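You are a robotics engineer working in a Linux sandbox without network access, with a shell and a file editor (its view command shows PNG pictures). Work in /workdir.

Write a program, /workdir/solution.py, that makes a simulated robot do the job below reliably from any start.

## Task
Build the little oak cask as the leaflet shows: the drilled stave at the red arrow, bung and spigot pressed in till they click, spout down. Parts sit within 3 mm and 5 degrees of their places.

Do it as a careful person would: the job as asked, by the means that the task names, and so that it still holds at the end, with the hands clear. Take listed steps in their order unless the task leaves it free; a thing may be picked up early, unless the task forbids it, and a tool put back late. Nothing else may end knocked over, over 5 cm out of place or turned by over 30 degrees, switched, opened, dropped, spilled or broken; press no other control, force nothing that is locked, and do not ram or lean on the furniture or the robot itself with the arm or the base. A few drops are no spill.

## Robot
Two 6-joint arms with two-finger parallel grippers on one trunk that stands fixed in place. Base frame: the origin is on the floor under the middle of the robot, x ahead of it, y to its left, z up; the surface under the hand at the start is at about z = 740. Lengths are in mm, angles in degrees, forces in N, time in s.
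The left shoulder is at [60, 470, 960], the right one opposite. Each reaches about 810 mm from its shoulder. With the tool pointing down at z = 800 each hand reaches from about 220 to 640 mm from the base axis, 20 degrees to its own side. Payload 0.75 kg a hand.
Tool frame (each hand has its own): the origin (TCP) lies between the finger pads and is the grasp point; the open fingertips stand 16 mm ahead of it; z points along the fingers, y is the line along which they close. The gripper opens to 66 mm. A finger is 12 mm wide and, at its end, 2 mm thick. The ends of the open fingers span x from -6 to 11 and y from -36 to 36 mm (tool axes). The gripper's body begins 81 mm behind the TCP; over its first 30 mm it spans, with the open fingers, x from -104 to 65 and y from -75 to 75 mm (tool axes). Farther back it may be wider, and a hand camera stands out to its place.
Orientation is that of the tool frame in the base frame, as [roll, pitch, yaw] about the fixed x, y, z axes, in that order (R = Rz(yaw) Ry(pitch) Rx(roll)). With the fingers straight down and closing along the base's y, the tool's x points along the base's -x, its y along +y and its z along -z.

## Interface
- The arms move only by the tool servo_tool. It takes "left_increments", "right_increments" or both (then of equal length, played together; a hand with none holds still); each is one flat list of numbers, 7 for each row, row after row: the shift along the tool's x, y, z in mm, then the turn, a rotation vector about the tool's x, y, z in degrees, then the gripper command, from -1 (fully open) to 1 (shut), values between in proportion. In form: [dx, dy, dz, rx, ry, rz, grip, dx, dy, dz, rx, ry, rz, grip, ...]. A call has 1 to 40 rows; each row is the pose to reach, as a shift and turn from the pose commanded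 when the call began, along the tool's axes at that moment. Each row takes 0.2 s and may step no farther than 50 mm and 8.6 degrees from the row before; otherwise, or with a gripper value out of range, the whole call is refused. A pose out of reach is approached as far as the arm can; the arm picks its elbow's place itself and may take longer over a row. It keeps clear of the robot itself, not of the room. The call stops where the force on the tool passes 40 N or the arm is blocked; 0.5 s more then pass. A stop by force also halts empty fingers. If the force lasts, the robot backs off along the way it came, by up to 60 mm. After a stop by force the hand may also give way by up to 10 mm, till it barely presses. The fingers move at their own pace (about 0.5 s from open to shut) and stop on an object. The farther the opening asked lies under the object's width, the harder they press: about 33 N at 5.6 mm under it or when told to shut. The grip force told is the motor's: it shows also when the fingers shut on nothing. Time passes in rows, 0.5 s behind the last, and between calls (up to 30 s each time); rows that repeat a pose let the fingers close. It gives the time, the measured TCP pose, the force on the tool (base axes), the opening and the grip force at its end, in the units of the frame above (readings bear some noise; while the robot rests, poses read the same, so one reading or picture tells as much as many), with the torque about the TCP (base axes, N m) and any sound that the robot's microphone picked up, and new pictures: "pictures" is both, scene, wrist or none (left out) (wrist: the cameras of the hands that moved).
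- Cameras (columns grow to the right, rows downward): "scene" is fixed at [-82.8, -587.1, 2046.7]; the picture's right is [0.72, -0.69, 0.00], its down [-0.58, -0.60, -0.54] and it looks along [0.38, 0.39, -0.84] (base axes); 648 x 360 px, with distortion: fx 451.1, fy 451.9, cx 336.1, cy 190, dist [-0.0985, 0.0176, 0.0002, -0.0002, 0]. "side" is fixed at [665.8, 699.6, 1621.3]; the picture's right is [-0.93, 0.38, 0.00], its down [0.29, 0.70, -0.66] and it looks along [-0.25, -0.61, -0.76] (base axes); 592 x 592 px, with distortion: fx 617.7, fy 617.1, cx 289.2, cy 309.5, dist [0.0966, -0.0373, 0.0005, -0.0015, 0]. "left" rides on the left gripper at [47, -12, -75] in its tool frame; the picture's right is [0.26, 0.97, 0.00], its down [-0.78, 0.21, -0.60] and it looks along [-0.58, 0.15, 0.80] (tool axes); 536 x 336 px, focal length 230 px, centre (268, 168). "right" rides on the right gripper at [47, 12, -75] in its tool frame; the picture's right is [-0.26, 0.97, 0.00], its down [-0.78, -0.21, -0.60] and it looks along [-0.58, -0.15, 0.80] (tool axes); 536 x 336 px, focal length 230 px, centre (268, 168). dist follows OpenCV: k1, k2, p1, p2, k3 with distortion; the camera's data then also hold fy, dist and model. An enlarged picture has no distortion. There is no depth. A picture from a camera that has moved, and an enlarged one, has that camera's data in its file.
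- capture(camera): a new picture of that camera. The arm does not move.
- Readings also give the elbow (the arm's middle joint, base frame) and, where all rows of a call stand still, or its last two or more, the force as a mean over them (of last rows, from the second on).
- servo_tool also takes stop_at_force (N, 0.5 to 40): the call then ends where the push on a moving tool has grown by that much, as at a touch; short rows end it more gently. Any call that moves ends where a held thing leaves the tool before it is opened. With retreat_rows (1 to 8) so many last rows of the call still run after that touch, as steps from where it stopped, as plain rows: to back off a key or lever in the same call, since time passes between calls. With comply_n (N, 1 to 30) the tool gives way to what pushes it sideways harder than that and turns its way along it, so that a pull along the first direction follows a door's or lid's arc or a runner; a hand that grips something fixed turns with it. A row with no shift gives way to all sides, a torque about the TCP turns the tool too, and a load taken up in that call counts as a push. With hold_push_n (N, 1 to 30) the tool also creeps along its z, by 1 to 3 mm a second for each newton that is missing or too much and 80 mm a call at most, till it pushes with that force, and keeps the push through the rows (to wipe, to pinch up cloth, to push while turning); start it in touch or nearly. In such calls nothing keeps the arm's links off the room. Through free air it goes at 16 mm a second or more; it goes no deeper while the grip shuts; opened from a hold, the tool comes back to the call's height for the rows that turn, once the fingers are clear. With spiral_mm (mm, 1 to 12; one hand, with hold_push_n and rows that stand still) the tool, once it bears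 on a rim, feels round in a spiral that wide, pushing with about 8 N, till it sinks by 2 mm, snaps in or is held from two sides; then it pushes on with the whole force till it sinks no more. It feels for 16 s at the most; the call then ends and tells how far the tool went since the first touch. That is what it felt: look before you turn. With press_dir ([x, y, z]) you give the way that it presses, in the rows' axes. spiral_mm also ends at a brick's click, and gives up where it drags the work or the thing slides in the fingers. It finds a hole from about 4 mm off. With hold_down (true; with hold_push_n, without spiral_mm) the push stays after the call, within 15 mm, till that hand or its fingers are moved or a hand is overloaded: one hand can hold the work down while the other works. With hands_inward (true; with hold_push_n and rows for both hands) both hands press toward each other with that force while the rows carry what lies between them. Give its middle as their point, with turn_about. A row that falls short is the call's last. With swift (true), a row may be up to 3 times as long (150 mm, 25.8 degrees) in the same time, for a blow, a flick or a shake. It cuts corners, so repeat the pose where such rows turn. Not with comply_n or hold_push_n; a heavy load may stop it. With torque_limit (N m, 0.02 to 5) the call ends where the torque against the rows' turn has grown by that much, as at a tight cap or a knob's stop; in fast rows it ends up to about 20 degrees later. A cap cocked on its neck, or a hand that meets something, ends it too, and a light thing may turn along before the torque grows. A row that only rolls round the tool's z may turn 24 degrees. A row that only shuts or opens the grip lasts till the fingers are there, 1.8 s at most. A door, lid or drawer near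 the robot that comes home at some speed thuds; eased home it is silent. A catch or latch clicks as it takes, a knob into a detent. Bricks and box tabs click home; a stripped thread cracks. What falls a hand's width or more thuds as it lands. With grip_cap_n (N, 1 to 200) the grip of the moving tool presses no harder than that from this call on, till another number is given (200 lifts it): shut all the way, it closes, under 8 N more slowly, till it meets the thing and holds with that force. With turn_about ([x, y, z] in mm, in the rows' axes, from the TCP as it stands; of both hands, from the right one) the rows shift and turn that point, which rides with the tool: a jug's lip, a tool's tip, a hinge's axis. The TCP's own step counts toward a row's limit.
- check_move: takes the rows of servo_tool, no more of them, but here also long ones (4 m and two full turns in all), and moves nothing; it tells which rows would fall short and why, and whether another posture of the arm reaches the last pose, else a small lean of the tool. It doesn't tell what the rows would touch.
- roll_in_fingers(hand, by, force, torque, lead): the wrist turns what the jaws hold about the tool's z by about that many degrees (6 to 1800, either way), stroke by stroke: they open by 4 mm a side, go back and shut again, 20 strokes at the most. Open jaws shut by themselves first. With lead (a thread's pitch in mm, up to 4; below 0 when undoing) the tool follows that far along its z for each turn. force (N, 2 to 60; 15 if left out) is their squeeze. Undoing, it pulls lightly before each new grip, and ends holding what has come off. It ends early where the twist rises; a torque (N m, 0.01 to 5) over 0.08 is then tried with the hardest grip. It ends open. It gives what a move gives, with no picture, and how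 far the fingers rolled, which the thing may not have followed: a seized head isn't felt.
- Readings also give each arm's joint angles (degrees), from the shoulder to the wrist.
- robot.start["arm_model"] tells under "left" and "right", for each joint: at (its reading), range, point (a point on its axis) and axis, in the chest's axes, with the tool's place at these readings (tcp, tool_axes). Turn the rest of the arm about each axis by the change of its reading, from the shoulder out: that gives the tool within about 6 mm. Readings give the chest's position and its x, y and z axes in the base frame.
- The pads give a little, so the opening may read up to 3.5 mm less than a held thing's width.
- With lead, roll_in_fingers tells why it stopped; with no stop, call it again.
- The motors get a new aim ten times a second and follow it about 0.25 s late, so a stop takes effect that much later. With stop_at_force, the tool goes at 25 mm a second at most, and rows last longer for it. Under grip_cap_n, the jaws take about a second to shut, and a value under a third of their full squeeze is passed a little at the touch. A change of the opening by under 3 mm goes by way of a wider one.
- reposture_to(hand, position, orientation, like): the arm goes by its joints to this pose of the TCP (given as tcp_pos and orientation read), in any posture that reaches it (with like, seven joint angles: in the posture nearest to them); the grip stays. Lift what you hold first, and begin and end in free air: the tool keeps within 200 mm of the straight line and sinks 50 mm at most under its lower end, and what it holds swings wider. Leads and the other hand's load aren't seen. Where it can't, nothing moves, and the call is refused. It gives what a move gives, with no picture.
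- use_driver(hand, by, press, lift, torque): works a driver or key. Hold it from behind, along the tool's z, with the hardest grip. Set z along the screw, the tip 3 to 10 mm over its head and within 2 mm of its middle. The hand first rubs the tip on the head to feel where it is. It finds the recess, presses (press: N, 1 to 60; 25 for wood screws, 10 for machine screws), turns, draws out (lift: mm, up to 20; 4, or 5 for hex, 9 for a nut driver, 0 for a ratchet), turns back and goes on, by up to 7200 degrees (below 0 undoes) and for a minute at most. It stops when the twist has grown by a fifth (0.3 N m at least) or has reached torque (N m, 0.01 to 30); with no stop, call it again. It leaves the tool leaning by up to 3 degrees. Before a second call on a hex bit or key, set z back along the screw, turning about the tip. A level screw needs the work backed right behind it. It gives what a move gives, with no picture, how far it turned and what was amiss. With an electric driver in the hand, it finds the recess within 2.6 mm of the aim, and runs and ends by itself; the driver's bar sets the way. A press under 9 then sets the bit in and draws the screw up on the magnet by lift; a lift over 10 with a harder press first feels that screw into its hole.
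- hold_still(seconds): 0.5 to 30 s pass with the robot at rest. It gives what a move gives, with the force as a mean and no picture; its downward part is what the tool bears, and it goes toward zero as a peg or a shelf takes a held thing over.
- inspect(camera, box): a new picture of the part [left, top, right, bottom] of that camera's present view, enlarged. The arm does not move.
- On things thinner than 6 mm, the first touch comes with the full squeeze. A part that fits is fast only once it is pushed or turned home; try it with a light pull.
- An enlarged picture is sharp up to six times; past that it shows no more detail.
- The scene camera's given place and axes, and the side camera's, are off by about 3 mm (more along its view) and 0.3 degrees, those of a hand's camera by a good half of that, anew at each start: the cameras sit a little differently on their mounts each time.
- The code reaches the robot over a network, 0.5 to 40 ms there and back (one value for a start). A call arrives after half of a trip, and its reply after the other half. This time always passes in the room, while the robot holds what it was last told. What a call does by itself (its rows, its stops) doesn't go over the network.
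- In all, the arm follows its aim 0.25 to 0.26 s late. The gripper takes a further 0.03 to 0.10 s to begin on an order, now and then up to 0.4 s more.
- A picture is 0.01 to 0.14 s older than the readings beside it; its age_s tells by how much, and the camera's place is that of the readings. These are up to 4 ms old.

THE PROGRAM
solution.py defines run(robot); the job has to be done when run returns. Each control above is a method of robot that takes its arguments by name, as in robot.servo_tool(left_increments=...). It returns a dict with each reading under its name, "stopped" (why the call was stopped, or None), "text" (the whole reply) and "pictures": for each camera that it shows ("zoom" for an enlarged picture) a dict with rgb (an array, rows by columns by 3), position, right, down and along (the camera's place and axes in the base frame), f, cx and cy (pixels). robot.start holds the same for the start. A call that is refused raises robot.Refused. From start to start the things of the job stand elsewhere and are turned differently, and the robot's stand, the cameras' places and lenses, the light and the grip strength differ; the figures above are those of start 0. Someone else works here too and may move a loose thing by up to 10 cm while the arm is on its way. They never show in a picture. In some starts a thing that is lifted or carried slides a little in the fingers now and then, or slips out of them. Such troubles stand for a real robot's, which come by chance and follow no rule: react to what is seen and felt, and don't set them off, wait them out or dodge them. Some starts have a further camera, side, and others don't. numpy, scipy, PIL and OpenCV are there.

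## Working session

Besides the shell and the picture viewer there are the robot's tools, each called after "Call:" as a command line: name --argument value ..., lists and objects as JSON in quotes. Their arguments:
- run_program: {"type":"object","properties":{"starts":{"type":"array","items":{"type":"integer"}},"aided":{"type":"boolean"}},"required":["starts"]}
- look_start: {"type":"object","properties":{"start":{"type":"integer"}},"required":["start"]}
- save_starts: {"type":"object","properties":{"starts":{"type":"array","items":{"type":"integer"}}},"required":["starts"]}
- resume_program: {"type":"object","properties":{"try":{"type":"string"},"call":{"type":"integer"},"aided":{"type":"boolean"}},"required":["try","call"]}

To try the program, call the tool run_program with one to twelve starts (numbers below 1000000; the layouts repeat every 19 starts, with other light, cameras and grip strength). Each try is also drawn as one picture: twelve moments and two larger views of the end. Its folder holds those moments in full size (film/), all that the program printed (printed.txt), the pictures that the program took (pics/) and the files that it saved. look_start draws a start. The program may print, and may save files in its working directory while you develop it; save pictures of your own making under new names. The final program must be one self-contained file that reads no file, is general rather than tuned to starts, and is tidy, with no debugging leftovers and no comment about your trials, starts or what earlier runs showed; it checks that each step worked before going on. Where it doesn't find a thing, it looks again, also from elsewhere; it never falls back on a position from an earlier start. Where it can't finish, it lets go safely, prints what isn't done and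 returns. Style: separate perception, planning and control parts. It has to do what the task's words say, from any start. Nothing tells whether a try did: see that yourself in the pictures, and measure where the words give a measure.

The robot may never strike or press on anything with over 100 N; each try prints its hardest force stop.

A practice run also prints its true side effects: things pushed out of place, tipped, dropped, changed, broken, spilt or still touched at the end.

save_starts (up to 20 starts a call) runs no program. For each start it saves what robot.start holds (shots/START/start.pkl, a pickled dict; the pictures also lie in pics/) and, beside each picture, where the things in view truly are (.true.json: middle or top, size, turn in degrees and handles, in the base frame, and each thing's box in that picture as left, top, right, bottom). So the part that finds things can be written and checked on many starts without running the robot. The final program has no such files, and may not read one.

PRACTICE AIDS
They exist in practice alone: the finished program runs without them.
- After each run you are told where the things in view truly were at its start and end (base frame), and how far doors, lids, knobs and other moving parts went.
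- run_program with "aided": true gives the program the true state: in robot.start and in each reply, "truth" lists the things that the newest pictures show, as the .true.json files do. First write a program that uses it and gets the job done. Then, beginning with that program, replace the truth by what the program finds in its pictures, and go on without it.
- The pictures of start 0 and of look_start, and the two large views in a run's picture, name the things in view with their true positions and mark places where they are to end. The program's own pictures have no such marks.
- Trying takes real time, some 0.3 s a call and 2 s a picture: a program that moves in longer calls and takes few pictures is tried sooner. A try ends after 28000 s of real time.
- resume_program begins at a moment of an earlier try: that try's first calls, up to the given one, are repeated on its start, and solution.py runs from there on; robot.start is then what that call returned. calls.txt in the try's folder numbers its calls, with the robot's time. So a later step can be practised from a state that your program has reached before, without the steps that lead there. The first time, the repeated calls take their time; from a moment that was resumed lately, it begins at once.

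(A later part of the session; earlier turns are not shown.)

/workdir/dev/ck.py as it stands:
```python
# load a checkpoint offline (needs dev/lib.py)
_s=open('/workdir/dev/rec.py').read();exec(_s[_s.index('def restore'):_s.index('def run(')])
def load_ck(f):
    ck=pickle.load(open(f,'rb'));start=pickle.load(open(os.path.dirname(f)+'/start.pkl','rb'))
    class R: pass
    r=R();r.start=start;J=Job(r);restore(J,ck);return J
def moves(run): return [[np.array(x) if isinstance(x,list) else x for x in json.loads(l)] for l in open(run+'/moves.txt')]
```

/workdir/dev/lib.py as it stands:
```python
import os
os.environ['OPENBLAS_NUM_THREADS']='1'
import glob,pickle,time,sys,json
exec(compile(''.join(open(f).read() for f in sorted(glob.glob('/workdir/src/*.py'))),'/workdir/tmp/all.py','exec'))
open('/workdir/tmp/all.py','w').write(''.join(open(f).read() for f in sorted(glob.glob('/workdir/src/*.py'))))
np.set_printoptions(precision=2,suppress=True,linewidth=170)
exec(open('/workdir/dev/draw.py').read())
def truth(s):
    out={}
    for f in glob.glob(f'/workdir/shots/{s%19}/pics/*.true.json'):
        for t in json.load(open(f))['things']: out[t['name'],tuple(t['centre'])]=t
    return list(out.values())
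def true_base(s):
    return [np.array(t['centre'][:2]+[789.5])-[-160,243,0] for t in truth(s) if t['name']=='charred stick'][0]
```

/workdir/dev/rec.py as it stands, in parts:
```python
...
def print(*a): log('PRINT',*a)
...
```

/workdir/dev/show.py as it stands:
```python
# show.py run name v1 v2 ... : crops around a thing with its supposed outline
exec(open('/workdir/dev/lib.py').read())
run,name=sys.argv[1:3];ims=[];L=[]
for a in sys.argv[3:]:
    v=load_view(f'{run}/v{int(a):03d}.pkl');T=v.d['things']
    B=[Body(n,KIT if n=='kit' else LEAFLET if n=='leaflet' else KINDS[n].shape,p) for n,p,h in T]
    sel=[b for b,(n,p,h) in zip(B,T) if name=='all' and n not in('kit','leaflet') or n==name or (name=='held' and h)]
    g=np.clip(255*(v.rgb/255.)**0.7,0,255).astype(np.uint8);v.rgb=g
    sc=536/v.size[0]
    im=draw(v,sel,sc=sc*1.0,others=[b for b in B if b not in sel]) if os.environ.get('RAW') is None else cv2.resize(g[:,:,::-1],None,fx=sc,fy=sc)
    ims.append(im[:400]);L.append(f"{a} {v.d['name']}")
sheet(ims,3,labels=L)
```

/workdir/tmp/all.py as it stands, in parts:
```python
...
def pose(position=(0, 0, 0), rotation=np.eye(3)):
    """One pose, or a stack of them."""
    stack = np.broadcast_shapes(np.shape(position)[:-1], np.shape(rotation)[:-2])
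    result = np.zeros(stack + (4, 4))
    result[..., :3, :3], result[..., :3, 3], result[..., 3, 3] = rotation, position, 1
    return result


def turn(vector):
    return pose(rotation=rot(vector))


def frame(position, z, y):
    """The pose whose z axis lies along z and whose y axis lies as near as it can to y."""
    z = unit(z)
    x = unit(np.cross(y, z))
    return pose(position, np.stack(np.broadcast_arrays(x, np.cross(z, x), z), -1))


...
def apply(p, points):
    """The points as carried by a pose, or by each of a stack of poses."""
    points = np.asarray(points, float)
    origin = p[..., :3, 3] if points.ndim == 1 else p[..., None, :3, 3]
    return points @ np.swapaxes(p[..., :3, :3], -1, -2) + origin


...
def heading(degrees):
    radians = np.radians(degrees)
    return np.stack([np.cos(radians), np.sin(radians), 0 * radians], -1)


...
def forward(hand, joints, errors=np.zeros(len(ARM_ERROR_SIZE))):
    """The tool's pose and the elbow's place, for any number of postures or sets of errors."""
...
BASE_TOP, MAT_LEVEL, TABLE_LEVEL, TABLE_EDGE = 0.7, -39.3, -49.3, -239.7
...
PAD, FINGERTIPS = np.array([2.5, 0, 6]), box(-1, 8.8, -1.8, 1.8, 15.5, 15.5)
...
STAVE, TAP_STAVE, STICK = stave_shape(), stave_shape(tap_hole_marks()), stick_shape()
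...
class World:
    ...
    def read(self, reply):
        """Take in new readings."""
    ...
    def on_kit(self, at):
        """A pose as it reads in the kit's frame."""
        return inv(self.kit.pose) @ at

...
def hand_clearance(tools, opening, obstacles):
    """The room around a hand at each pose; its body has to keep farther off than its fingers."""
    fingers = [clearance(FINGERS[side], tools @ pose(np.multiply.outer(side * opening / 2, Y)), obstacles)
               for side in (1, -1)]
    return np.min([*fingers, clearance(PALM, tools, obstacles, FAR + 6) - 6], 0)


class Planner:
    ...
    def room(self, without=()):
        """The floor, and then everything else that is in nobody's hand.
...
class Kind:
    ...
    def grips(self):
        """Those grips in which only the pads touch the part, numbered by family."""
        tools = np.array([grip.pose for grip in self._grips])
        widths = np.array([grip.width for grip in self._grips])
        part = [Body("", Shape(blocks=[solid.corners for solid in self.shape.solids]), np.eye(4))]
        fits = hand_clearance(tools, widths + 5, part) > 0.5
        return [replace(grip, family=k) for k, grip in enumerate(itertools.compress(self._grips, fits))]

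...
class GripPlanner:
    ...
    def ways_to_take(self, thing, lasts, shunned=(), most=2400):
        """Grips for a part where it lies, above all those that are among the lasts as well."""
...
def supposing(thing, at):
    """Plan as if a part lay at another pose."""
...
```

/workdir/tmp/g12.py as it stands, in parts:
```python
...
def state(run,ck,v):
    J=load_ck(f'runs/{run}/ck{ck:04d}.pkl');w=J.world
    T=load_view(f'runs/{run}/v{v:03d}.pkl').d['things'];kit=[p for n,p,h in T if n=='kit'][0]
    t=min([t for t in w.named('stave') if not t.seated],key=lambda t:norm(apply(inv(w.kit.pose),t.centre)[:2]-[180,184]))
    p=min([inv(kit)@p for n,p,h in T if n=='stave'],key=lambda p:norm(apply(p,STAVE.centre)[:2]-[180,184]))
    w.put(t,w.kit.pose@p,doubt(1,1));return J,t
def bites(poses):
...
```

Call:
run_program --starts '[12,31,50,69]'

```text
start 12: the program ran to its end; ended at 153 s after 78 calls; force stops 0; side effects: cask stave is still touched; picture: runs/029_start12/film.png
truly, at the start (base frame, mm): tap stave middle [455.0, 220.0, 837.0], turned -90.0 degrees; oak stave middle [430.0, 185.0, 828.0], turned -69.0 degrees; oak stave middle [511.0, 394.0, 756.0], turned 163.0 degrees; oak stave middle [674.0, 366.0, 755.0], turned -64.0 degrees; oak stave middle [668.0, 308.0, 755.0], turned -68.0 degrees; oak stave middle [552.0, 220.0, 836.0], turned -90.0 degrees; oak stave middle [697.0, 215.0, 757.0], turned -37.0 degrees; oak stave middle [513.0, 413.0, 773.0], turned -115.0 degrees; oak stave middle [447.0, 328.0, 836.0], turned -90.0 degrees; oak stave middle [447.0, 274.0, 836.0], turned -90.0 degrees; iron hoop middle [602.0, -379.0, 757.0], turned -24.0 degrees; steel hoop middle [372.0, -170.0, 758.0], turned 78.0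 degrees; brass hoop middle [350.0, -365.0, 756.0], turned -144.0 degrees; charred stick middle [358.0, 273.0, 813.0], turned -90.0 degrees; cask lid middle [535.0, -137.0, 766.0], turned 175.0 degrees; cork bung middle [358.0, 217.0, 771.0], turned -90.0 degrees
truly, at the end (base frame, mm): tap stave middle [455.0, 220.0, 837.0], turned -90.0 degrees; oak stave middle [430.0, 185.0, 828.0], turned -69.0 degrees; oak stave middle [511.0, 394.0, 756.0], turned 163.0 degrees; oak stave middle [674.0, 366.0, 755.0], turned -64.0 degrees; oak stave middle [383.0, 426.0, 758.0], turned 165.0 degrees; oak stave middle [552.0, 220.0, 836.0], turned -90.0 degrees; oak stave middle [373.0, 192.0, 1011.0], turned 127.0 degrees; oak stave middle [513.0, 414.0, 773.0], turned -115.0 degrees; oak stave middle [447.0, 328.0, 836.0], turned -90.0 degrees; oak stave middle [447.0, 274.0, 836.0], turned -90.0 degrees; iron hoop middle [602.0, -379.0, 757.0], turned -24.0 degrees; steel hoop middle [372.0, -170.0, 758.0], turned 78.0 degrees; brass hoop middle [350.0, -365.0, 756.0], turned -144.0 degrees; charred stick middle [358.0, 273.0, 813.0], turned -90.0 degrees; cask lid middle [535.0, -137.0, 766.0], turned 175.0 degrees; cork bung middle [358.0, 217.0, 771.0], turned -90.0 degrees
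seated 0 cpu 15

start 31: the program ran to its end; ended at 160 s after 78 calls; force stops 0; side effects: cask stave is still touched; picture: runs/029_start31/film.png
truly, at the start (base frame, mm): tap stave middle [454.0, 220.0, 837.0], turned -90.0 degrees; oak stave middle [430.0, 185.0, 828.0], turned -69.0 degrees; oak stave middle [511.0, 394.0, 756.0], turned 163.0 degrees; oak stave middle [674.0, 366.0, 755.0], turned -64.0 degrees; oak stave middle [668.0, 308.0, 755.0], turned -68.0 degrees; oak stave middle [552.0, 220.0, 836.0], turned -90.0 degrees; oak stave middle [697.0, 215.0, 757.0], turned -37.0 degrees; oak stave middle [513.0, 414.0, 773.0], turned -115.0 degrees; oak stave middle [447.0, 328.0, 836.0], turned -90.0 degrees; oak stave middle [447.0, 274.0, 836.0], turned -90.0 degrees; iron hoop middle [602.0, -379.0, 757.0], turned -24.0 degrees; steel hoop middle [372.0, -170.0, 758.0], turned 78.0 degrees; brass hoop middle [350.0, -365.0, 756.0], turned -144.0 degrees; charred stick middle [358.0, 273.0, 813.0], turned -90.0 degrees; cask lid middle [535.0, -137.0, 766.0], turned 175.0 degrees; cork bung middle [358.0, 217.0, 771.0], turned -90.0 degrees
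truly, at the end (base frame, mm): tap stave middle [454.0, 220.0, 837.0], turned -90.0 degrees; oak stave middle [430.0, 185.0, 828.0], turned -69.0 degrees; oak stave middle [511.0, 394.0, 756.0], turned 163.0 degrees; oak stave middle [674.0, 366.0, 755.0], turned -64.0 degrees; oak stave middle [416.0, 515.0, 749.0], turned -96.0 degrees; oak stave middle [552.0, 220.0, 836.0], turned -90.0 degrees; oak stave middle [375.0, 190.0, 999.0], turned 114.0 degrees; oak stave middle [513.0, 414.0, 773.0], turned -115.0 degrees; oak stave middle [447.0, 328.0, 836.0], turned -90.0 degrees; oak stave middle [447.0, 274.0, 836.0], turned -90.0 degrees; iron hoop middle [602.0, -379.0, 757.0], turned -24.0 degrees; steel hoop middle [372.0, -170.0, 758.0], turned 78.0 degrees; brass hoop middle [350.0, -365.0, 756.0], turned -144.0 degrees; charred stick middle [358.0, 273.0, 813.0], turned -90.0 degrees; cask lid middle [535.0, -137.0, 766.0], turned 175.0 degrees; cork bung middle [358.0, 217.0, 771.0], turned -90.0 degrees
seated 0 cpu 18

start 50: the program ran to its end; ended at 535 s after 247 calls; force stops 0; side effects: cask stave is still touched; picture: runs/029_start50/film.png
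truly, at the start (base frame, mm): tap stave middle [455.0, 220.0, 837.0], turned -90.0 degrees; oak stave middle [430.0, 185.0, 828.0], turned -69.0 degrees; oak stave middle [511.0, 394.0, 756.0], turned 163.0 degrees; oak stave middle [674.0, 366.0, 755.0], turned -64.0 degrees; oak stave middle [668.0, 308.0, 755.0], turned -68.0 degrees; oak stave middle [552.0, 220.0, 836.0], turned -90.0 degrees; oak stave middle [697.0, 215.0, 757.0], turned -37.0 degrees; oak stave middle [513.0, 413.0, 773.0], turned -115.0 degrees; oak stave middle [447.0, 328.0, 836.0], turned -90.0 degrees; oak stave middle [447.0, 274.0, 836.0], turned -90.0 degrees; iron hoop middle [602.0, -379.0, 757.0], turned -24.0 degrees; steel hoop middle [372.0, -170.0, 758.0], turned 78.0 degrees; brass hoop middle [350.0, -365.0, 756.0], turned -144.0 degrees; charred stick middle [358.0, 273.0, 813.0], turned -90.0 degrees; cask lid middle [535.0, -137.0, 766.0], turned 175.0 degrees; cork bung middle [358.0, 217.0, 771.0], turned -90.0 degrees
truly, at the end (base frame, mm): tap stave middle [455.0, 220.0, 837.0], turned -90.0 degrees; oak stave middle [430.0, 185.0, 828.0], turned -70.0 degrees; oak stave middle [511.0, 394.0, 756.0], turned 163.0 degrees; oak stave middle [674.0, 366.0, 755.0], turned -64.0 degrees; oak stave middle [385.0, 440.0, 758.0], turned -37.0 degrees; oak stave middle [382.0, 181.0, 1051.0], turned -46.0 degrees; oak stave middle [713.0, 62.0, 746.0], turned -163.0 degrees; oak stave middle [513.0, 414.0, 773.0], turned -115.0 degrees; oak stave middle [447.0, 328.0, 836.0], turned -90.0 degrees; oak stave middle [447.0, 274.0, 836.0], turned -90.0 degrees; iron hoop middle [602.0, -380.0, 757.0], turned -24.0 degrees; steel hoop middle [372.0, -170.0, 758.0],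 turned 77.0 degrees; brass hoop middle [350.0, -365.0, 756.0], turned -144.0 degrees; charred stick middle [358.0, 273.0, 813.0], turned -90.0 degrees; cask lid middle [535.0, -137.0, 766.0], turned 175.0 degrees; cork bung middle [358.0, 217.0, 771.0], turned -90.0 degrees
seated 0 cpu 89

start 69: the program ran to its end; ended at 169 s after 81 calls; force stops 0; side effects: cask stave is still touched; picture: runs/029_start69/film.png
truly, at the start (base frame, mm): tap stave middle [455.0, 220.0, 837.0], turned -90.0 degrees; oak stave middle [430.0, 185.0, 828.0], turned -69.0 degrees; oak stave middle [511.0, 394.0, 756.0], turned 163.0 degrees; oak stave middle [674.0, 366.0, 755.0], turned -64.0 degrees; oak stave middle [668.0, 308.0, 755.0], turned -68.0 degrees; oak stave middle [552.0, 220.0, 836.0], turned -90.0 degrees; oak stave middle [697.0, 215.0, 757.0], turned -37.0 degrees; oak stave middle [513.0, 413.0, 773.0], turned -115.0 degrees; oak stave middle [447.0, 328.0, 836.0], turned -90.0 degrees; oak stave middle [447.0, 274.0, 836.0], turned -90.0 degrees; iron hoop middle [602.0, -379.0, 757.0], turned -24.0 degrees; steel hoop middle [372.0, -170.0, 758.0], turned 78.0 degrees; brass hoop middle [350.0, -365.0, 756.0], turned -144.0 degrees; charred stick middle [358.0, 273.0, 813.0], turned -90.0 degrees; cask lid middle [535.0, -137.0, 766.0], turned 175.0 degrees; cork bung middle [358.0, 217.0, 771.0], turned -90.0 degrees
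truly, at the end (base frame, mm): tap stave middle [455.0, 220.0, 837.0], turned -90.0 degrees; oak stave middle [430.0, 185.0, 828.0], turned -72.0 degrees; oak stave middle [511.0, 394.0, 756.0], turned 163.0 degrees; oak stave middle [674.0, 366.0, 755.0], turned -64.0 degrees; oak stave middle [452.0, 512.0, 749.0], turned -77.0 degrees; oak stave middle [552.0, 220.0, 836.0], turned -90.0 degrees; oak stave middle [374.0, 192.0, 1003.0], turned 123.0 degrees; oak stave middle [513.0, 414.0, 773.0], turned -115.0 degrees; oak stave middle [447.0, 328.0, 836.0], turned -90.0 degrees; oak stave middle [447.0, 274.0, 836.0], turned -90.0 degrees; iron hoop middle [602.0, -380.0, 757.0], turned -24.0 degrees; steel hoop middle [372.0, -170.0, 758.0], turned 78.0 degrees; brass hoop middle [350.0, -365.0, 756.0], turned -144.0 degrees; charred stick middle [358.0, 273.0, 813.0], turned -90.0 degrees; cask lid middle [535.0, -137.0, 766.0], turned 175.0 degrees; cork bung middle [358.0, 217.0, 771.0], turned -90.0 degrees
seated 0 cpu 19
```

```bash
cd /workdir; for r in runs/029_*; do echo $r; grep -E "PRINT|STATE|READY| take |scoop|lean| grip |shove|drag|lay_down|heard|END|Error|line" $r/log.txt | cut -c1-200; done
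```

```text
runs/029_start12
  44   86.2    10  STATE stave@[151. 278. -36.] 21.75160528133396 G(left,w38,o56,c1.6,f-1,p[ 8. -2. 16.],y[-0.05 -1.   -0.01],z[-0.99  0.05  0.13])
  44   86.2    10  take stave@[151. 278. -36.] G(left,w38,o56,c1.6,f-1,p[ 8. -2. 16.],y[-0.05 -1.   -0.01],z[-0.99  0.05  0.13])
  51  100.9    10   grip left 0.0 -> 35.9 F [-1.9, 0.9, 1.7]
  53  102.8    10  READY G(left,w37,o66,c0.0,f-1,p[15.  1. 20.],y[-0.06 -1.   -0.  ],z[-0.99  0.06  0.14])
  53  102.8    10  lay_down stave@[149. 279. -11.] .
  56  114.7    11   grip left 49.9 -> 50.3 F [-2.0, -0.4, 1.9]
  63  127.6    12  STATE stave@[179. 184. -35.] 52.058279328762445 G(left,w36,o55,c2.4,f-1,p[ 5.  3. 67.],y[ 0.3  -0.95 -0.05],z[-0.95 -0.29 -0.14])
  63  127.6    12  take stave@[179. 184. -35.] G(left,w36,o55,c2.4,f-1,p[ 5.  3. 67.],y[ 0.3  -0.95 -0.05],z[-0.95 -0.29 -0.14])
  69  139.1    13   _scoop G(left,w36,o55,c2.4,f-1,p[ 5.  3. 67.],y[ 0.3  -0.95 -0.05],z[-0.95 -0.29 -0.14]) .
  70  140.2    13    lean left [-0.  -0.  -1.5] F [-1.5, 2.8, 10.2] off [3.85 3.14 8.68] ok
  71  141.5    13    grip left 49.0 -> 48.0 F [-7.9, 1.7, 8.8]
  72  142.7    13    grip left 44.0 -> 43.3 F [-6.4, 2.5, 8.3]
  73  144.0    13    grip left 39.0 -> 38.8 F [0.9, 1.2, 7.4]
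  74  145.3    13   grip left 0.0 -> 13.2 F [0.4, 0.3, 6.9]
  76  147.4    14  READY G(left,w15,o66,c0.0,f-1,p[ 9. 14. 68.],y[ 0.33 -0.94  0.05],z[0.22 0.13 0.97])
  78  152.7    15  READY G(left,w15,o66,c0.0,f-1,p[-2. 15. 67.],y[1.   0.09 0.01],z[ 0.09 -0.99 -0.11])
  78  152.7    15  END 342 MB 166 s {'capture': (25, 25), 'reposture_to': (2, 1), 'servo_tool': (43, 115), 'inspect': (8, 8)} 2 2 {'OPENBLAS_NUM_THREADS': '1', 'OMP_NUM_THREADS': '1'}
runs/029_start31
  43   91.0    14  STATE stave@[150. 277. -36.] 21.60835670686069 G(left,w38,o58,c1.2,f-1,p[12.  0. 15.],y[-0.1  -0.99  0.12],z[-0.96  0.13  0.24])
  43   91.0    14  take stave@[150. 277. -36.] G(left,w38,o58,c1.2,f-1,p[12.  0. 15.],y[-0.1  -0.99  0.12],z[-0.96  0.13  0.24])
  50  106.2    15   grip left 0.0 -> 36.4 F [-2.6, 1.3, 2.2]
  52  108.0    15  READY G(left,w38,o66,c0.0,f-1,p[14.  1. 14.],y[-0.16 -0.99  0.06],z[-0.95  0.17  0.25])
  52  108.0    15  lay_down stave@[153. 276. -15.] .
  55  116.2    15   grip left 50.3 -> 50.2 F [-2.0, -0.9, -0.8]
  62  131.0    16  STATE stave@[179. 184. -36.] 52.19661226666344 G(left,w36,o55,c2.5,f-1,p[ 4.  4. 63.],y[ 0.33 -0.94 -0.04],z[-0.94 -0.33 -0.01])
  62  131.0    16  take stave@[179. 184. -36.] G(left,w36,o55,c2.5,f-1,p[ 4.  4. 63.],y[ 0.33 -0.94 -0.04],z[-0.94 -0.33 -0.01])
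  68  143.4    17   _scoop G(left,w36,o55,c2.5,f-1,p[ 4.  4. 63.],y[ 0.33 -0.94 -0.04],z[-0.94 -0.33 -0.01]) .
  69  144.7    17    lean left [-0.  -0.  -1.5] F [2.2, 0.9, 11.3] off [1.86 0.49 6.37] ok
  70  145.8    17    grip left 49.0 -> 48.3 F [-7.4, 2.3, 10.2]
  71  147.1    17    grip left 44.0 -> 43.5 F [-7.8, 3.9, 11.6]
  72  148.4    17    grip left 39.0 -> 38.7 F [-4.2, 2.2, 9.7]
  73  149.8    17   grip left 0.0 -> 21.5 F [-5.4, 2.9, 12.7]
  76  154.0    18  READY G(left,w14,o66,c0.0,f-1,p[-3. 20. 64.],y[0.99 0.14 0.  ],z[ 0.14 -0.99  0.01])
  78  159.8    18  READY G(left,w14,o66,c0.0,f-1,p[-3. 20. 64.],y[ 0.99  0.14 -0.  ],z[ 0.14 -0.99  0.01])
  78  159.8    18  END 320 MB 172 s {'capture': (25, 25), 'reposture_to': (2, 1), 'servo_tool': (43, 118), 'inspect': (8, 7)} 2 2 {'OPENBLAS_NUM_THREADS': '1', 'OMP_NUM_THREADS': '1'}
runs/029_start50
  43   95.7    15  STATE stave@[151. 279. -36.] 21.51768548813213 G(left,w38,o52,c1.6,f-1,p[ 5. -1. 11.],y[ 0.07  0.99 -0.11],z[-0.97  0.1   0.22])
  43   95.7    15  take stave@[151. 279. -36.] G(left,w38,o52,c1.6,f-1,p[ 5. -1. 11.],y[ 0.07  0.99 -0.11],z[-0.97  0.1   0.22])
  49  112.1    15   grip left 0.0 -> 35.2 F [3.7, -0.6, 2.2]
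  52  115.8    15  READY G(left,w37,o66,c0.0,f-1,p[ 3. -0. 11.],y[ 0.1   0.99 -0.05],z[-0.97  0.11  0.22])
  52  115.8    16  lay_down stave@[143. 278.  -1.] .
  55  124.9    16   grip left 48.4 -> 48.3 F [-0.1, 0.2, 2.1]
  63  143.8    18  STATE stave@[179. 185. -35.] 52.49635670140363 G(left,w36,o50,c2.4,f-1,p[ 4.  2. 69.],y[ 0.21 -0.97 -0.12],z[-0.98 -0.2  -0.09])
  63  143.8    18  take stave@[179. 185. -35.] G(left,w36,o50,c2.4,f-1,p[ 4.  2. 69.],y[ 0.21 -0.97 -0.12],z[-0.98 -0.2  -0.09])
  68  155.0    19   _scoop G(left,w36,o50,c2.4,f-1,p[ 4.  2. 69.],y[ 0.21 -0.97 -0.12],z[-0.98 -0.2  -0.09]) .
  69  156.2    19    lean left [-0.  -0.  -1.5] F [5.6, 0.1, 8.2] off [5.54 4.82 8.39] ok
  70  157.5    19    grip left 44.0 -> 43.0 F [-1.0, 2.4, 8.3]
  71  158.6    19    grip left 39.0 -> 38.0 F [-0.7, 2.2, 7.7]
  72  159.9    19   grip left 0.0 -> 9.5 F [-1.3, 1.6, 7.0]
  73  161.2    19  PRINT Setback: the stave has slipped out.
  94  205.7    23  STATE stave@[199. 163. -46.] 62.037758276384274 None
  94  205.7    32  shove stave@[199. 163. -46.] T(left,p[ -4.  10. 168.],s[  4.  -0. -60.],z[ 0.69 -0.72  0.04])
  97  224.5    32   grip left 0.0 -> 0.0 F [6.7, -2.5, -3.3]
 108  242.5    33  STATE stave@[196. 154. -43.] 63.42646812705698 None
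 108  242.5    46  shove stave@[196. 154. -43.] T(left,p[ -2.   3. 164.],s[  0.  20. -45.],z[ 0.8  -0.59  0.14])
 111  261.2    46   grip left 0.0 -> 0.0 F [10.7, -3.8, -3.1]
 124  279.0    47  STATE stave@[188. 128. -41.] 80.29599759190882 None
 124  279.0    62  shove stave@[188. 128. -41.] T(left,p[ -0.   3. 168.],s[ -3.  18. -48.],z[ 0.86 -0.47 -0.21])
 127  300.6    62   grip left 0.0 -> 0.1 F [2.4, -1.1, 1.1]
 140  321.6    63  STATE stave@[191.  94. -47.] 95.3082918922068 None
 140  321.6    67  shove stave@[191.  94. -47.] T(left,p[ -3.  -6. 161.],s[  2.  22. -48.],z[ 0.68 -0.46 -0.57])
 143  334.0    67   grip left 0.0 -> 0.1 F [2.5, -0.7, 1.9]
 156  352.6    69  STATE stave@[191.  62. -48.] -81.32967487167095 None
 156  352.6    69  PRINT Setback: no way.
 162  365.0    70  STATE stave@[193.  60. -51.] -81.35297208491255 None
 162  365.0    70  PRINT Setback: no way.
 166  373.4    71  STATE stave@[191.  49. -45.] 98.93517890323517 None
 166  373.4    71  PRINT Setback: no way.
 172  389.9    72  STATE stave@[192.  50. -43.] 99.02626387319096 None
 172  389.9    73  PRINT Setback: no way.
 178  403.5    74  STATE stave@[192.  52. -43.] 98.77372109204836 None
 178  403.5    74  PRINT Setback: no way.
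 185  420.8    75  STATE stave@[189.  64. -44.] -81.34305503225487 None
 185  420.8    77  PRINT Setback: no way.
 191  429.6    78  STATE stave@[193.  49. -48.] 99.24435553711741 None
 191  429.6    78  PRINT Setback: no way.
 197  446.5    79  STATE stave@[191.  48. -46.] 98.74929466061528 None
 197  446.5    79  PRINT Setback: no way.
 203  454.7    80  STATE stave@[192.  49. -46.] 99.07892955274298 None
 203  454.7    81  PRINT Setback: no way.
 209  462.3    81  STATE stave@[192.  50. -44.] 99.43914720713035 None
 209  462.3    82  PRINT Setback: no way.
 215  475.1    83  STATE stave@[192.  50. -44.] 99.08341620660048 None
 215  475.1    84  PRINT Setback: no way.
 221  488.3    85  STATE stave@[192.  51. -39.] 98.10477945844403 None
 221  488.3    87  shove stave@[192.  51. -39.] T(left,p[  2. -14. 165.],s[ -3.  19. -33.],z[ 0.68 -0.3  -0.67])
 224  497.5    87   grip left 0.0 -> 0.1 F [-4.3, 0.9, 2.9]
 237  520.0    89  STATE stave@[ 35. 190.  47.] -61.77261983213767 G(left,w15,o33,c0.0,f135,p[ 0.  0. 30.],y[-1. -0. -0.],z[ 0.    0.87 -0.5 ])
 237  520.0    89  take stave@[ 35. 190.  47.] G(left,w15,o33,c0.0,f135,p[ 0.  0. 30.],y[-1. -0. -0.],z[ 0.    0.87 -0.5 ])
 243  528.8    89   grip left 0.0 -> 13.1 F [-9.1, 3.3, 3.8]
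 245  530.7    89  READY G(left,w15,o66,c0.0,f-1,p[ 1. -0. 31.],y[-1.   -0.03  0.01],z[-0.03  0.88 -0.47])
 247  535.4    89  READY G(left,w15,o66,c0.0,f-1,p[ 1. -0. 31.],y[-1.   -0.03  0.01],z[-0.03  0.88 -0.47])
 247  535.4    89  END 346 MB 529 s {'capture': (76, 69), 'reposture_to': (3, 2), 'servo_tool': (127, 339), 'inspect': (41, 25)} 2 2 {'OPENBLAS_NUM_THREADS': '1', 'OMP_NUM_THREADS': '1'}
runs/029_start69
  43  100.0    15  STATE stave@[151. 279. -36.] 21.52517619608272 G(left,w38,o57,c1.6,f-1,p[ 7. -1.  6.],y[-0.14 -0.99 -0.06],z[-0.98  0.13  0.16])
  43  100.0    15  take stave@[151. 279. -36.] G(left,w38,o57,c1.6,f-1,p[ 7. -1.  6.],y[-0.14 -0.99 -0.06],z[-0.98  0.13  0.16])
  49  111.7    15   _scoop G(left,w38,o57,c1.6,f-1,p[ 7. -1.  6.],y[-0.14 -0.99 -0.06],z[-0.98  0.13  0.16]) .
  50  112.8    15    lean left [-0.  -0.  -1.5] F [5.2, -2.1, 7.9] off [ 0.39 -0.15 -0.9 ] ok
  51  114.0    15    grip left 50.6 -> 50.7 F [3.9, -0.5, 6.4]
  52  115.1    15    grip left 45.6 -> 45.3 F [-3.1, 1.7, 4.6]
  53  116.4    15    grip left 40.6 -> 40.3 F [1.1, 0.4, 7.1]
  54  117.8    15   grip left 0.0 -> 34.7 F [3.6, -0.6, 7.8]
  57  121.6    15  READY G(left,w36,o66,c0.0,f-1,p[6. 2. 4.],y[-0.17 -0.98 -0.05],z[-0.98  0.16  0.15])
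  57  121.6    15  lay_down stave@[143. 284.   4.] .
  60  130.2    15   grip left 48.8 -> 49.0 F [1.2, 1.0, 1.8]
  67  143.3    17  STATE stave@[180. 185. -36.] 52.039049619315016 G(left,w36,o50,c2.4,f-1,p[ 4.  2. 69.],y[ 0.21 -0.97 -0.12],z[-0.98 -0.2  -0.09])
  67  143.3    17  take stave@[180. 185. -36.] G(left,w36,o50,c2.4,f-1,p[ 4.  2. 69.],y[ 0.21 -0.97 -0.12],z[-0.98 -0.2  -0.09])
  73  154.8    17   _scoop G(left,w36,o50,c2.4,f-1,p[ 4.  2. 69.],y[ 0.21 -0.97 -0.12],z[-0.98 -0.2  -0.09]) .
  74  156.1    17    lean left [-0.  -0.  -1.5] F [0.3, 1.4, 10.2] off [4.84 1.11 9.28] ok
  75  157.4    17    grip left 44.0 -> 42.8 F [0.9, 1.9, 8.6]
  76  158.8    17    grip left 39.0 -> 38.2 F [-1.6, 2.0, 8.2]
  77  160.1    17   grip left 0.0 -> 12.6 F [-1.9, 2.0, 8.7]
  79  162.1    18  READY G(left,w14,o66,c0.0,f-1,p[-3. 19. 72.],y[0.99 0.16 0.01],z[ 0.16 -0.97 -0.16])
  81  168.5    19  READY G(left,w14,o66,c0.0,f-1,p[-2. 21. 70.],y[0.99 0.11 0.01],z[ 0.11 -0.99 -0.1 ])
  81  168.5    19  END 296 MB 185 s {'capture': (25, 26), 'reposture_to': (2, 1), 'servo_tool': (46, 128), 'inspect': (8, 7)} 2 2 {'OPENBLAS_NUM_THREADS': '1', 'OMP_NUM_THREADS': '1'}
```

```bash
cd /workdir && cat > tmp/t3.py <<'EOF'
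exec(open('dev/lib.py').read());exec(open('dev/ck.py').read())
for s,c in ((12,69),(31,68),(50,68),(69,73),(69,49)):
    M=[m for m in moves(f'runs/029_start{s}') if c-1<=m[0]<=c+5];T0=None
    for m in M:
        T=forward('left',m[4])[0];A=forward('left',m[3])[0]
        if m[0]==c:T0=T
    for m in M:
        T=forward('left',m[4])[0];A=forward('left',m[3])[0]
        print(s,m[0],'tip',apply(T,[4,0,15.5])-apply(T0,[4,0,15.5]),'aim',apply(A,[4,0,15.5])-apply(T0,[4,0,15.5]),'lead',m[3]-m[4],m[5],m[7])
    print()
EOF
timeout 100 python -u tmp/t3.py; grep -E " v[0-9]+ " runs/029_start12/log.txt | tail -9 | cut -c1-150;  grep -E " v[0-9]+ " runs/029_start50/log.txt | sed -n 26,42p | cut -c1-150
```

```text
12 68 tip [-13.53   9.62   8.73] aim [-7.92  2.9  23.03] lead [-0.46 -0.5  -1.35  0.48  0.15 -0.79] [-9.8  2.4  2.7] 55.2
12 69 tip [0. 0. 0.] aim [ 1.59 -9.    6.2 ] lead [-0.75  0.09 -1.17  0.58  0.04 -0.52] [-14.    5.3   9.4] 54.8
12 70 tip [ 0.52 -0.12 -0.17] aim [-3.39 -7.8  -3.54] lead [-0.76  0.35 -0.25  0.56  0.09 -0.24] [-1.5  2.8 10.2] 55.0
12 71 tip [-1.65 -3.51 -2.35] aim [-3.39 -7.8  -3.54] lead [-0.45  0.06  0.12  0.03 -0.33  0.09] [-7.9  1.7  8.8] 48.0
12 72 tip [-1.98 -3.51 -3.96] aim [-3.39 -7.8  -3.54] lead [-0.45 -0.13  0.22  0.07 -0.39  0.08] [-6.4  2.5  8.3] 43.3
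12 73 tip [-2.3  -2.97 -5.71] aim [-3.39 -7.8  -3.54] lead [-0.45 -0.27  0.27 -0.23 -0.39  0.09] [0.9 1.2 7.4] 38.8
12 74 tip [-1.07 -4.04 -3.78] aim [-3.39 -7.8  -3.54] lead [-0.41 -0.17  0.16  0.51  0.03  0.14] [0.4 0.3 6.9] 13.2

31 67 tip [-5.9   3.73 14.33] aim [-0.27 -3.3  29.57] lead [-0.43 -0.64 -0.98 -0.18 -0.31  0.41] [-7.9  2.8  2.7] 55.1
31 68 tip [0. 0. 0.] aim [ 3.89 -6.8   8.22] lead [-0.48 -0.07 -0.94 -0.07 -0.43  0.5 ] [-11.7   3.7   9.1] 55.1
31 69 tip [-0.09 -0.28 -0.32] aim [-4.95 -3.38 -6.72] lead [-0.37  0.36  0.17  0.31  0.33  0.09] [ 2.2  0.9 11.3] 54.2
31 70 tip [-1.2   0.49 -2.52] aim [-4.95 -3.38 -6.72] lead [-0.38  0.2   0.31 -0.23 -0.09  0.19] [-7.4  2.3 10.2] 48.3
31 71 tip [-2.07  1.01 -3.87] aim [-4.95 -3.38 -6.72] lead [-0.41  0.14  0.3  -0.42 -0.32  0.25] [-7.8  3.9 11.6] 43.5
31 72 tip [-2.14  1.03 -5.78] aim [-4.95 -3.38 -6.72] lead [-0.36 -0.03  0.24 -0.48 -0.02  0.44] [-4.2  2.2  9.7] 38.7
31 73 tip [ 0.72 -0.16  1.87] aim [-4.95 -3.38 -6.72] lead [-0.38  0.47  0.43 -0.12  0.05  0.48] [-5.4  2.9 12.7] 21.5

50 68 tip [0. 0. 0.] aim [ 0.1  -9.8   4.84] lead [-0.87 -0.06 -0.54 -0.11 -0.4   0.35] [-8.2  3.3 10.4] 49.6
50 69 tip [ 0.29 -0.32 -0.31] aim [-6.33 -8.41 -6.51] lead [-0.84  0.3   0.17  1.13  0.12 -0.57] [5.6 0.1 8.2] 48.9
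50 70 tip [-1.14  0.15 -2.41] aim [-6.33 -8.41 -6.51] lead [-0.75  0.35 -0.09  0.29  0.29  0.23] [-1.   2.4  8.3] 43.0
50 71 tip [-2.    0.17 -4.57] aim [-6.33 -8.41 -6.51] lead [-0.75  0.18 -0.07  0.14  0.19  0.1 ] [-0.7  2.2  7.7] 38.0
50 72 tip [-3.02 -1.38 -4.13] aim [-6.33 -8.41 -6.51] lead [-0.64  0.3  -0.33  0.76  0.2  -0.21] [-1.3  1.6  7. ] 9.5

69 72 tip [-15.61   8.61   6.71] aim [-9.1   3.64 20.65] lead [-0.24 -0.42 -1.43  0.65  0.25 -1.08] [-8.8  2.9  2.6] 50.7
69 73 tip [0. 0. 0.] aim [ 2.13 -7.77  5.45] lead [-0.61  0.13 -0.98 -0.05 -0.19 -0.19] [-9.3  3.7  7.4] 50.3
69 74 tip [ 1.1  -0.7  -0.13] aim [-3.78 -5.36 -6.72] lead [-0.52  0.36  0.28  0.27 -0.1   0.17] [ 0.3  1.4 10.2] 50.2
69 75 tip [ 0.22 -0.29 -2.74] aim [-3.78 -5.36 -6.72] lead [-0.51  0.26 -0.04  0.83  0.19 -0.13] [0.9 1.9 8.6] 42.8
69 76 tip [-0.72 -0.07 -4.58] aim [-3.78 -5.36 -6.72] lead [-0.5   0.18 -0.16  0.73  0.2  -0.25] [-1.6  2.   8.2] 38.2
69 77 tip [-0.08 -0.29 -3.31] aim [-3.78 -5.36 -6.72] lead [-0.55  0.13  0.26  0.13 -0.21 -0.02] [-1.9  2.   8.7] 12.6
69 78 tip [-3.28 -0.62 17.02] aim [ 5.21 -2.86 48.54] lead [-0.08 -2.46 -0.32  0.56 -0.21 -0.87] [ 8.6 -2.2 -5.2] 12.5

69 48 tip [-1.5   3.26 21.79] aim [ 4.83 -2.58 32.67] lead [-0.39 -0.6  -0.85  0.13 -0.34 -0.31] [-8.2  3.5  1.3] 57.1
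69 49 tip [0. 0. 0.] aim [ 6.88 -5.04 10.6 ] lead [-0.28 -0.53 -0.95  0.06 -0.23  0.03] [-8.1  3.5  2.2] 57.1
69 50 tip [ 0.35  0.17 -1.12] aim [ 0.08 -0.08  1.69] lead [-0.04 -0.29 -0.    0.02  0.33  0.01] [ 5.2 -2.1  7.9] 56.6
69 51 tip [-0.4   1.2  -1.62] aim [ 0.08 -0.08  1.69] lead [-0.09 -0.27 -0.12 -0.05  0.21  0.01] [ 3.9 -0.5  6.4] 50.7
69 52 tip [-1.27  2.06 -1.92] aim [ 0.08 -0.08  1.69] lead [-0.1  -0.28 -0.13 -0.2  -0.05 -0.01] [-3.1  1.7  4.6] 45.3
69 53 tip [-1.49  2.25 -2.21] aim [ 0.08 -0.08  1.69] lead [-0.13 -0.31 -0.14 -0.12 -0.09  0.03] [1.1 0.4 7.1] 40.3
69 54 tip [-1.37  2.56 -2.53] aim [ 0.08 -0.08  1.69] lead [-0.14 -0.29 -0.25 -0.21  0.08  0.06] [ 3.6 -0.6  7.8] 34.7

  53  102.8    11   v25 left f230 | kit 38/0.68/38 d1.1,0.1 | stave 51/0.56/52 d1.8,0.5
  59  123.3    11   v26 left f230 | kit 32/0.62/32 d3.6,0.4 | stave 54/0.51/55 d3.6,1.8
  60  123.3    11   v27 left f385 | kit 9/0.86/9 d0.4,0.1 | stave 67/0.61/67 d0.1,0.5
  62  127.6    11   v28 left f230 | kit 79/0.66/79 d1.7,0.2 | stave NO 7/0.37/9 | stave NO 13/0.41/15
  63  127.6    12   v29 left f533 | kit 5/0.90/5 d0.3,0.1 | stave 24/0.55/24 d2.5,0.4
  65  132.6    12   v30 left f230 | kit 12/0.93/5 d0.7,0.3 | stave 25/0.52/27 d1.1,1.0
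  67  134.6    13   v31 left f230 | kit NO 9/0.87/1 | stave 33/0.56/33 d0.5,0.5
  76  147.4    14  v32 left f230 | kit 12/0.95/2 d1.7,0.3 | stave NO 1/0.26/1 | stave 41/0.76/6 d0.0,0.2
  78  152.7    15  v33 left f230 | kit 99/0.57/99 d1.1,0.1 | stave NO 14/0.41/12 | stave 45/0.71/5 d1.1,0.8
  59  137.2    17   v26 left f230 | kit 147/0.61/147 d0.8,0.4 | stave 77/0.59/78 d2.4,1.0
  60  137.2    17   v27 left f470 | kit 15/0.80/15 d0.1,0.0 | stave 73/0.60/72 d0.8,0.7
  62  143.8    17   v28 left f230 | kit 34/0.89/34 d1.4,0.1 | stave 32/0.51/32 d1.8,0.3
  63  143.8    19   v29 left f599 | kit 22/0.86/22 d0.2,0.0 | stave 56/0.53/57 d0.9,0.8
  65  151.5    19   v30 left f230 | kit 9/0.80/5 d2.2,0.3 | stave 26/0.52/9 d2.0,1.0
  67  153.4    19   v31 left f230 | kit 8/0.89/2 d0.6,0.1 | stave 28/0.53/30 d1.0,0.3
  77  170.7    19    v32 left f230 | kit 172/0.66/172 d1.7,0.1
  79  173.3    19    v33 left f230 | kit 134/0.61/134 d1.9,0.2
  81  181.0    19    v34 left f230 | kit 238/0.76/238 d1.2,0.4
  83  189.4    20    v35 left f230 | kit 109/0.55/109 d1.1,0.1
  85  193.0    20    v36 left f230 | kit 258/0.72/258 d1.8,0.2
  87  196.6    20    v37 scene f1481 | kit 213/0.75/213 d0.3,0.1
  88  196.6    22   v38 side f2018 | kit 251/0.83/251 d0.2,0.1
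  90  203.7    22   v39 left f230 | kit 169/0.65/169 d0.9,0.3 | stave 44/0.60/16 d0.7,0.3
  91  203.7    22   v40 left f849 | kit NO 0/0.00/0 | stave 93/0.69/93 d1.4,1.8
  93  205.7    22   v41 left f230 | kit 32/0.59/32 d3.3,0.2 | stave 43/0.56/43 d3.1,0.3
  94  205.7    32   v42 left f773 | kit NO 0/0.00/0 | stave 83/0.80/86 d0.5,0.4
```

```bash
cd /workdir && cat > tmp/t4.py <<'EOF'
__name__='x'
exec(open('tmp/g12.py').read())
def show(J,t,n=3):
    print('at',apply(J.world.on_kit(t.pose),np.array([-14*Z,68*Z,150*Z])).round().tolist())
    for g in sorted(J.grips.ways_to_take(t,[]) or J.grips.ways_to_take(t,[],most=20000),key=lambda g:g.cost)[:n]:
        T=(t.pose@g.pose)[None];fl=J.planner.room([t])
        print(f'  c{g.cost:.1f} f{g.family} w{g.width:.0f} o{g.opening:.0f} bite{bites(g.pose[None]).round(1)} p{apply(g.pose,PAD).round()} y{g.pose[:3,1]} z{g.pose[:3,2]} self',hand_clearance(T,g.opening,[t]),'shut',hand_clearance(T,g.width,fl[:1]),'open',hand_clearance(T,g.opening,fl[:1]),'firm',hand_clearance(T,g.opening,fl[1:]),flush=True)
J,t=state('028_start69',619,311);w=J.world
def flat(x,y,yaw,inner_up):
    p=frame([x,y,0],heading(yaw),heading(yaw+(90 if inner_up else -90)))@pose([0,0,-68])
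    if inner_up:p=p@turn(3.2*Y)
    return w.kit.pose@pose((TABLE_LEVEL-apply(p,STAVE.corners)[:,2].min())*Z)@p
for a in ((157,201,52,1),(160,198,60,1),(150,200,70,1),(165,192,80,1),(170,190,40,0),(165,192,80,0),(150,200,90,0)):
    with supposing(t,flat(*a)):print(a,t.pose[2,0]);show(J,t)
EOF
timeout 300 python -u tmp/t4.py | cut -c1-190;  timeout 200 python -u dev/show.py runs/029_start12 stave 30 31 32
```

```text
(157, 201, 52, 1) -0.9984321491077794
at [[107.0, 136.0, -37.0], [157.0, 201.0, -41.0], [207.0, 265.0, -46.0]]
  c3.5 f-1 w36 o57 bite[[12.5 20.8]] p[-1.  1. 37.] y[0.22 0.96 0.16] z[ 0.86 -0.27  0.44] self [7.49] shut [0.12] open [-2.34] firm [9.05]
  c3.7 f-1 w34 o61 bite[[15.1 18.3]] p[-4.  1. 84.] y[0.09 0.93 0.35] z[ 0.74 -0.3   0.61] self [4.84] shut [2.48] open [1.06] firm [5.22]
  c4.0 f-1 w36 o59 bite[[12.9 20.2]] p[ 0.  4. 34.] y[0.19 0.96 0.21] z[ 0.94 -0.25  0.25] self [6.71] shut [0.07] open [-2.26] firm [13.27]
(160, 198, 60, 1) -0.998425758370605
at [[119.0, 127.0, -37.0], [160.0, 198.0, -41.0], [201.0, 269.0, -46.0]]
  c6.4 f-1 w33 o64 bite[[16.3 19.5]] p[ -8.   1. 122.] y[0.09 0.88 0.47] z[ 0.69 -0.39  0.61] self [5.13] shut [0.] open [-1.73] firm [9.16]
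  c7.3 f-1 w34 o66 bite[[17.9 18.9]] p[-5.  1. 78.] y[0.02 0.79 0.61] z[ 0.75 -0.41  0.51] self [1.12] shut [0.7] open [-0.17] firm [4.69]
  c7.9 f-1 w36 o66 bite[[19.9 21.3]] p[-5.  3. 71.] y[0.03 0.84 0.54] z[ 0.82 -0.33  0.46] self [1.91] shut [0.01] open [-0.95] firm [8.93]
(150, 200, 70, 1) -0.9984181849766037
at [[122.0, 123.0, -37.0], [150.0, 200.0, -41.0], [178.0, 277.0, -46.0]]
  c7.0 f-1 w33 o57 bite[[24.6 17.1]] p[ -9.   2. 121.] y[-0.22 -0.94 -0.26] z[ 0.88 -0.3   0.36] self [7.] shut [0.08] open [-2.67] firm [23.28]
  c7.7 f-1 w34 o66 bite[[20.2 16. ]] p[-5.  3. 85.] y[-0.1  -0.82  0.56] z[ 0.72 -0.45 -0.53] self [2.04] shut [-0.31] open [-0.9] firm [15.78]
  c8.5 f-1 w34 o66 bite[[17.9 18.9]] p[-5.  1. 78.] y[0.02 0.79 0.61] z[ 0.75 -0.41  0.51] self [1.12] shut [0.7] open [-0.17] firm [0.91]
(165, 192, 80, 1) -0.9984112867842336
at [[151.0, 111.0, -37.0], [165.0, 192.0, -41.0], [179.0, 273.0, -46.0]]
  c7.0 f-1 w34 o66 bite[[20.2 16. ]] p[-5.  3. 85.] y[-0.1  -0.82  0.56] z[ 0.72 -0.45 -0.53] self [2.04] shut [-0.31] open [-0.9] firm [16.53]
  c8.2 f-1 w36 o66 bite[[23.4 16.6]] p[-5.  1. 42.] y[-0.16 -0.84  0.51] z[ 0.73 -0.45 -0.52] self [4.64] shut [1.02] open [-0.93] firm [3.01]
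  c8.5 f-1 w34 o63 bite[[19.6 25.4]] p[ -7.   4. 121.] y[ 0.15  0.9  -0.41] z[ 0.84 -0.33 -0.42] self [6.55] shut [0.4] open [-1.45] firm [25.]
(170, 190, 40, 0) 0.9999996421512826
at [[107.0, 137.0, -42.0], [170.0, 190.0, -42.0], [233.0, 243.0, -42.0]]
  c1.6 f-1 w36 o55 bite[[14.6  4.5]] p[ 6. -0. 23.] y[-0.27 -0.96  0.04] z[-0.87  0.26  0.42] self [6.15] shut [1.37] open [-1.18] firm [9.88]
  c2.0 f-1 w36 o58 bite[[ 4.4 13.1]] p[ 5. -4. 37.] y[ 0.23  0.96 -0.18] z[-0.86  0.29  0.41] self [4.51] shut [1.98] open [-0.53] firm [9.42]
  c2.1 f-1 w38 o59 bite[[17.   4.3]] p[ 7. -1. 16.] y[-0.32 -0.94  0.15] z[-0.93  0.34  0.16] self [7.12] shut [1.65] open [-1.71] firm [12.45]
(165, 192, 80, 0) 0.9999996421512826
at [[151.0, 111.0, -42.0], [165.0, 192.0, -42.0], [179.0, 273.0, -42.0]]
  c5.5 f-1 w36 o63 bite[[10.9  1.5]] p[ 7. -5. 54.] y[-0.24 -0.91 -0.35] z[-0.79  0.39 -0.47] self [5.52] shut [0.69] open [-2.48] firm [6.15]
  c5.7 f-1 w34 o65 bite[[4.7 8.8]] p[  7.  -5. 120.] y[0.11 0.88 0.45] z[-0.83  0.33 -0.44] self [4.21] shut [0.47] open [-1.15] firm [25.]
  c6.0 f-1 w34 o66 bite[[2.2 9. ]] p[  8.  -3. 114.] y[0.17 0.87 0.47] z[-0.75  0.42 -0.51] self [6.62] shut [0.67] open [-2.] firm [17.97]
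(150, 200, 90, 0) 0.9999996421512826
at [[150.0, 118.0, -42.0], [150.0, 200.0, -42.0], [150.0, 282.0, -42.0]]
  c1.8 f-1 w34 o57 bite[[4.3 8.4]] p[  7.  -3. 124.] y[0.12 0.97 0.2 ] z[-0.79  0.21 -0.57] self [6.31] shut [0.84] open [-0.45] firm [19.16]
  c2.2 f-1 w34 o57 bite[[8.  5.6]] p[  6.  -1. 125.] y[-0.07 -0.97 -0.22] z[-0.92  0.15 -0.36] self [8.4] shut [1.48] open [0.69] firm [25.]
  c2.2 f-1 w34 o54 bite[[5.2 9.9]] p[  6.  -2. 119.] y[0.14 0.99 0.08] z[-0.9   0.16 -0.41] self [6.02] shut [-0.65] open [-1.97] firm [25.]
```

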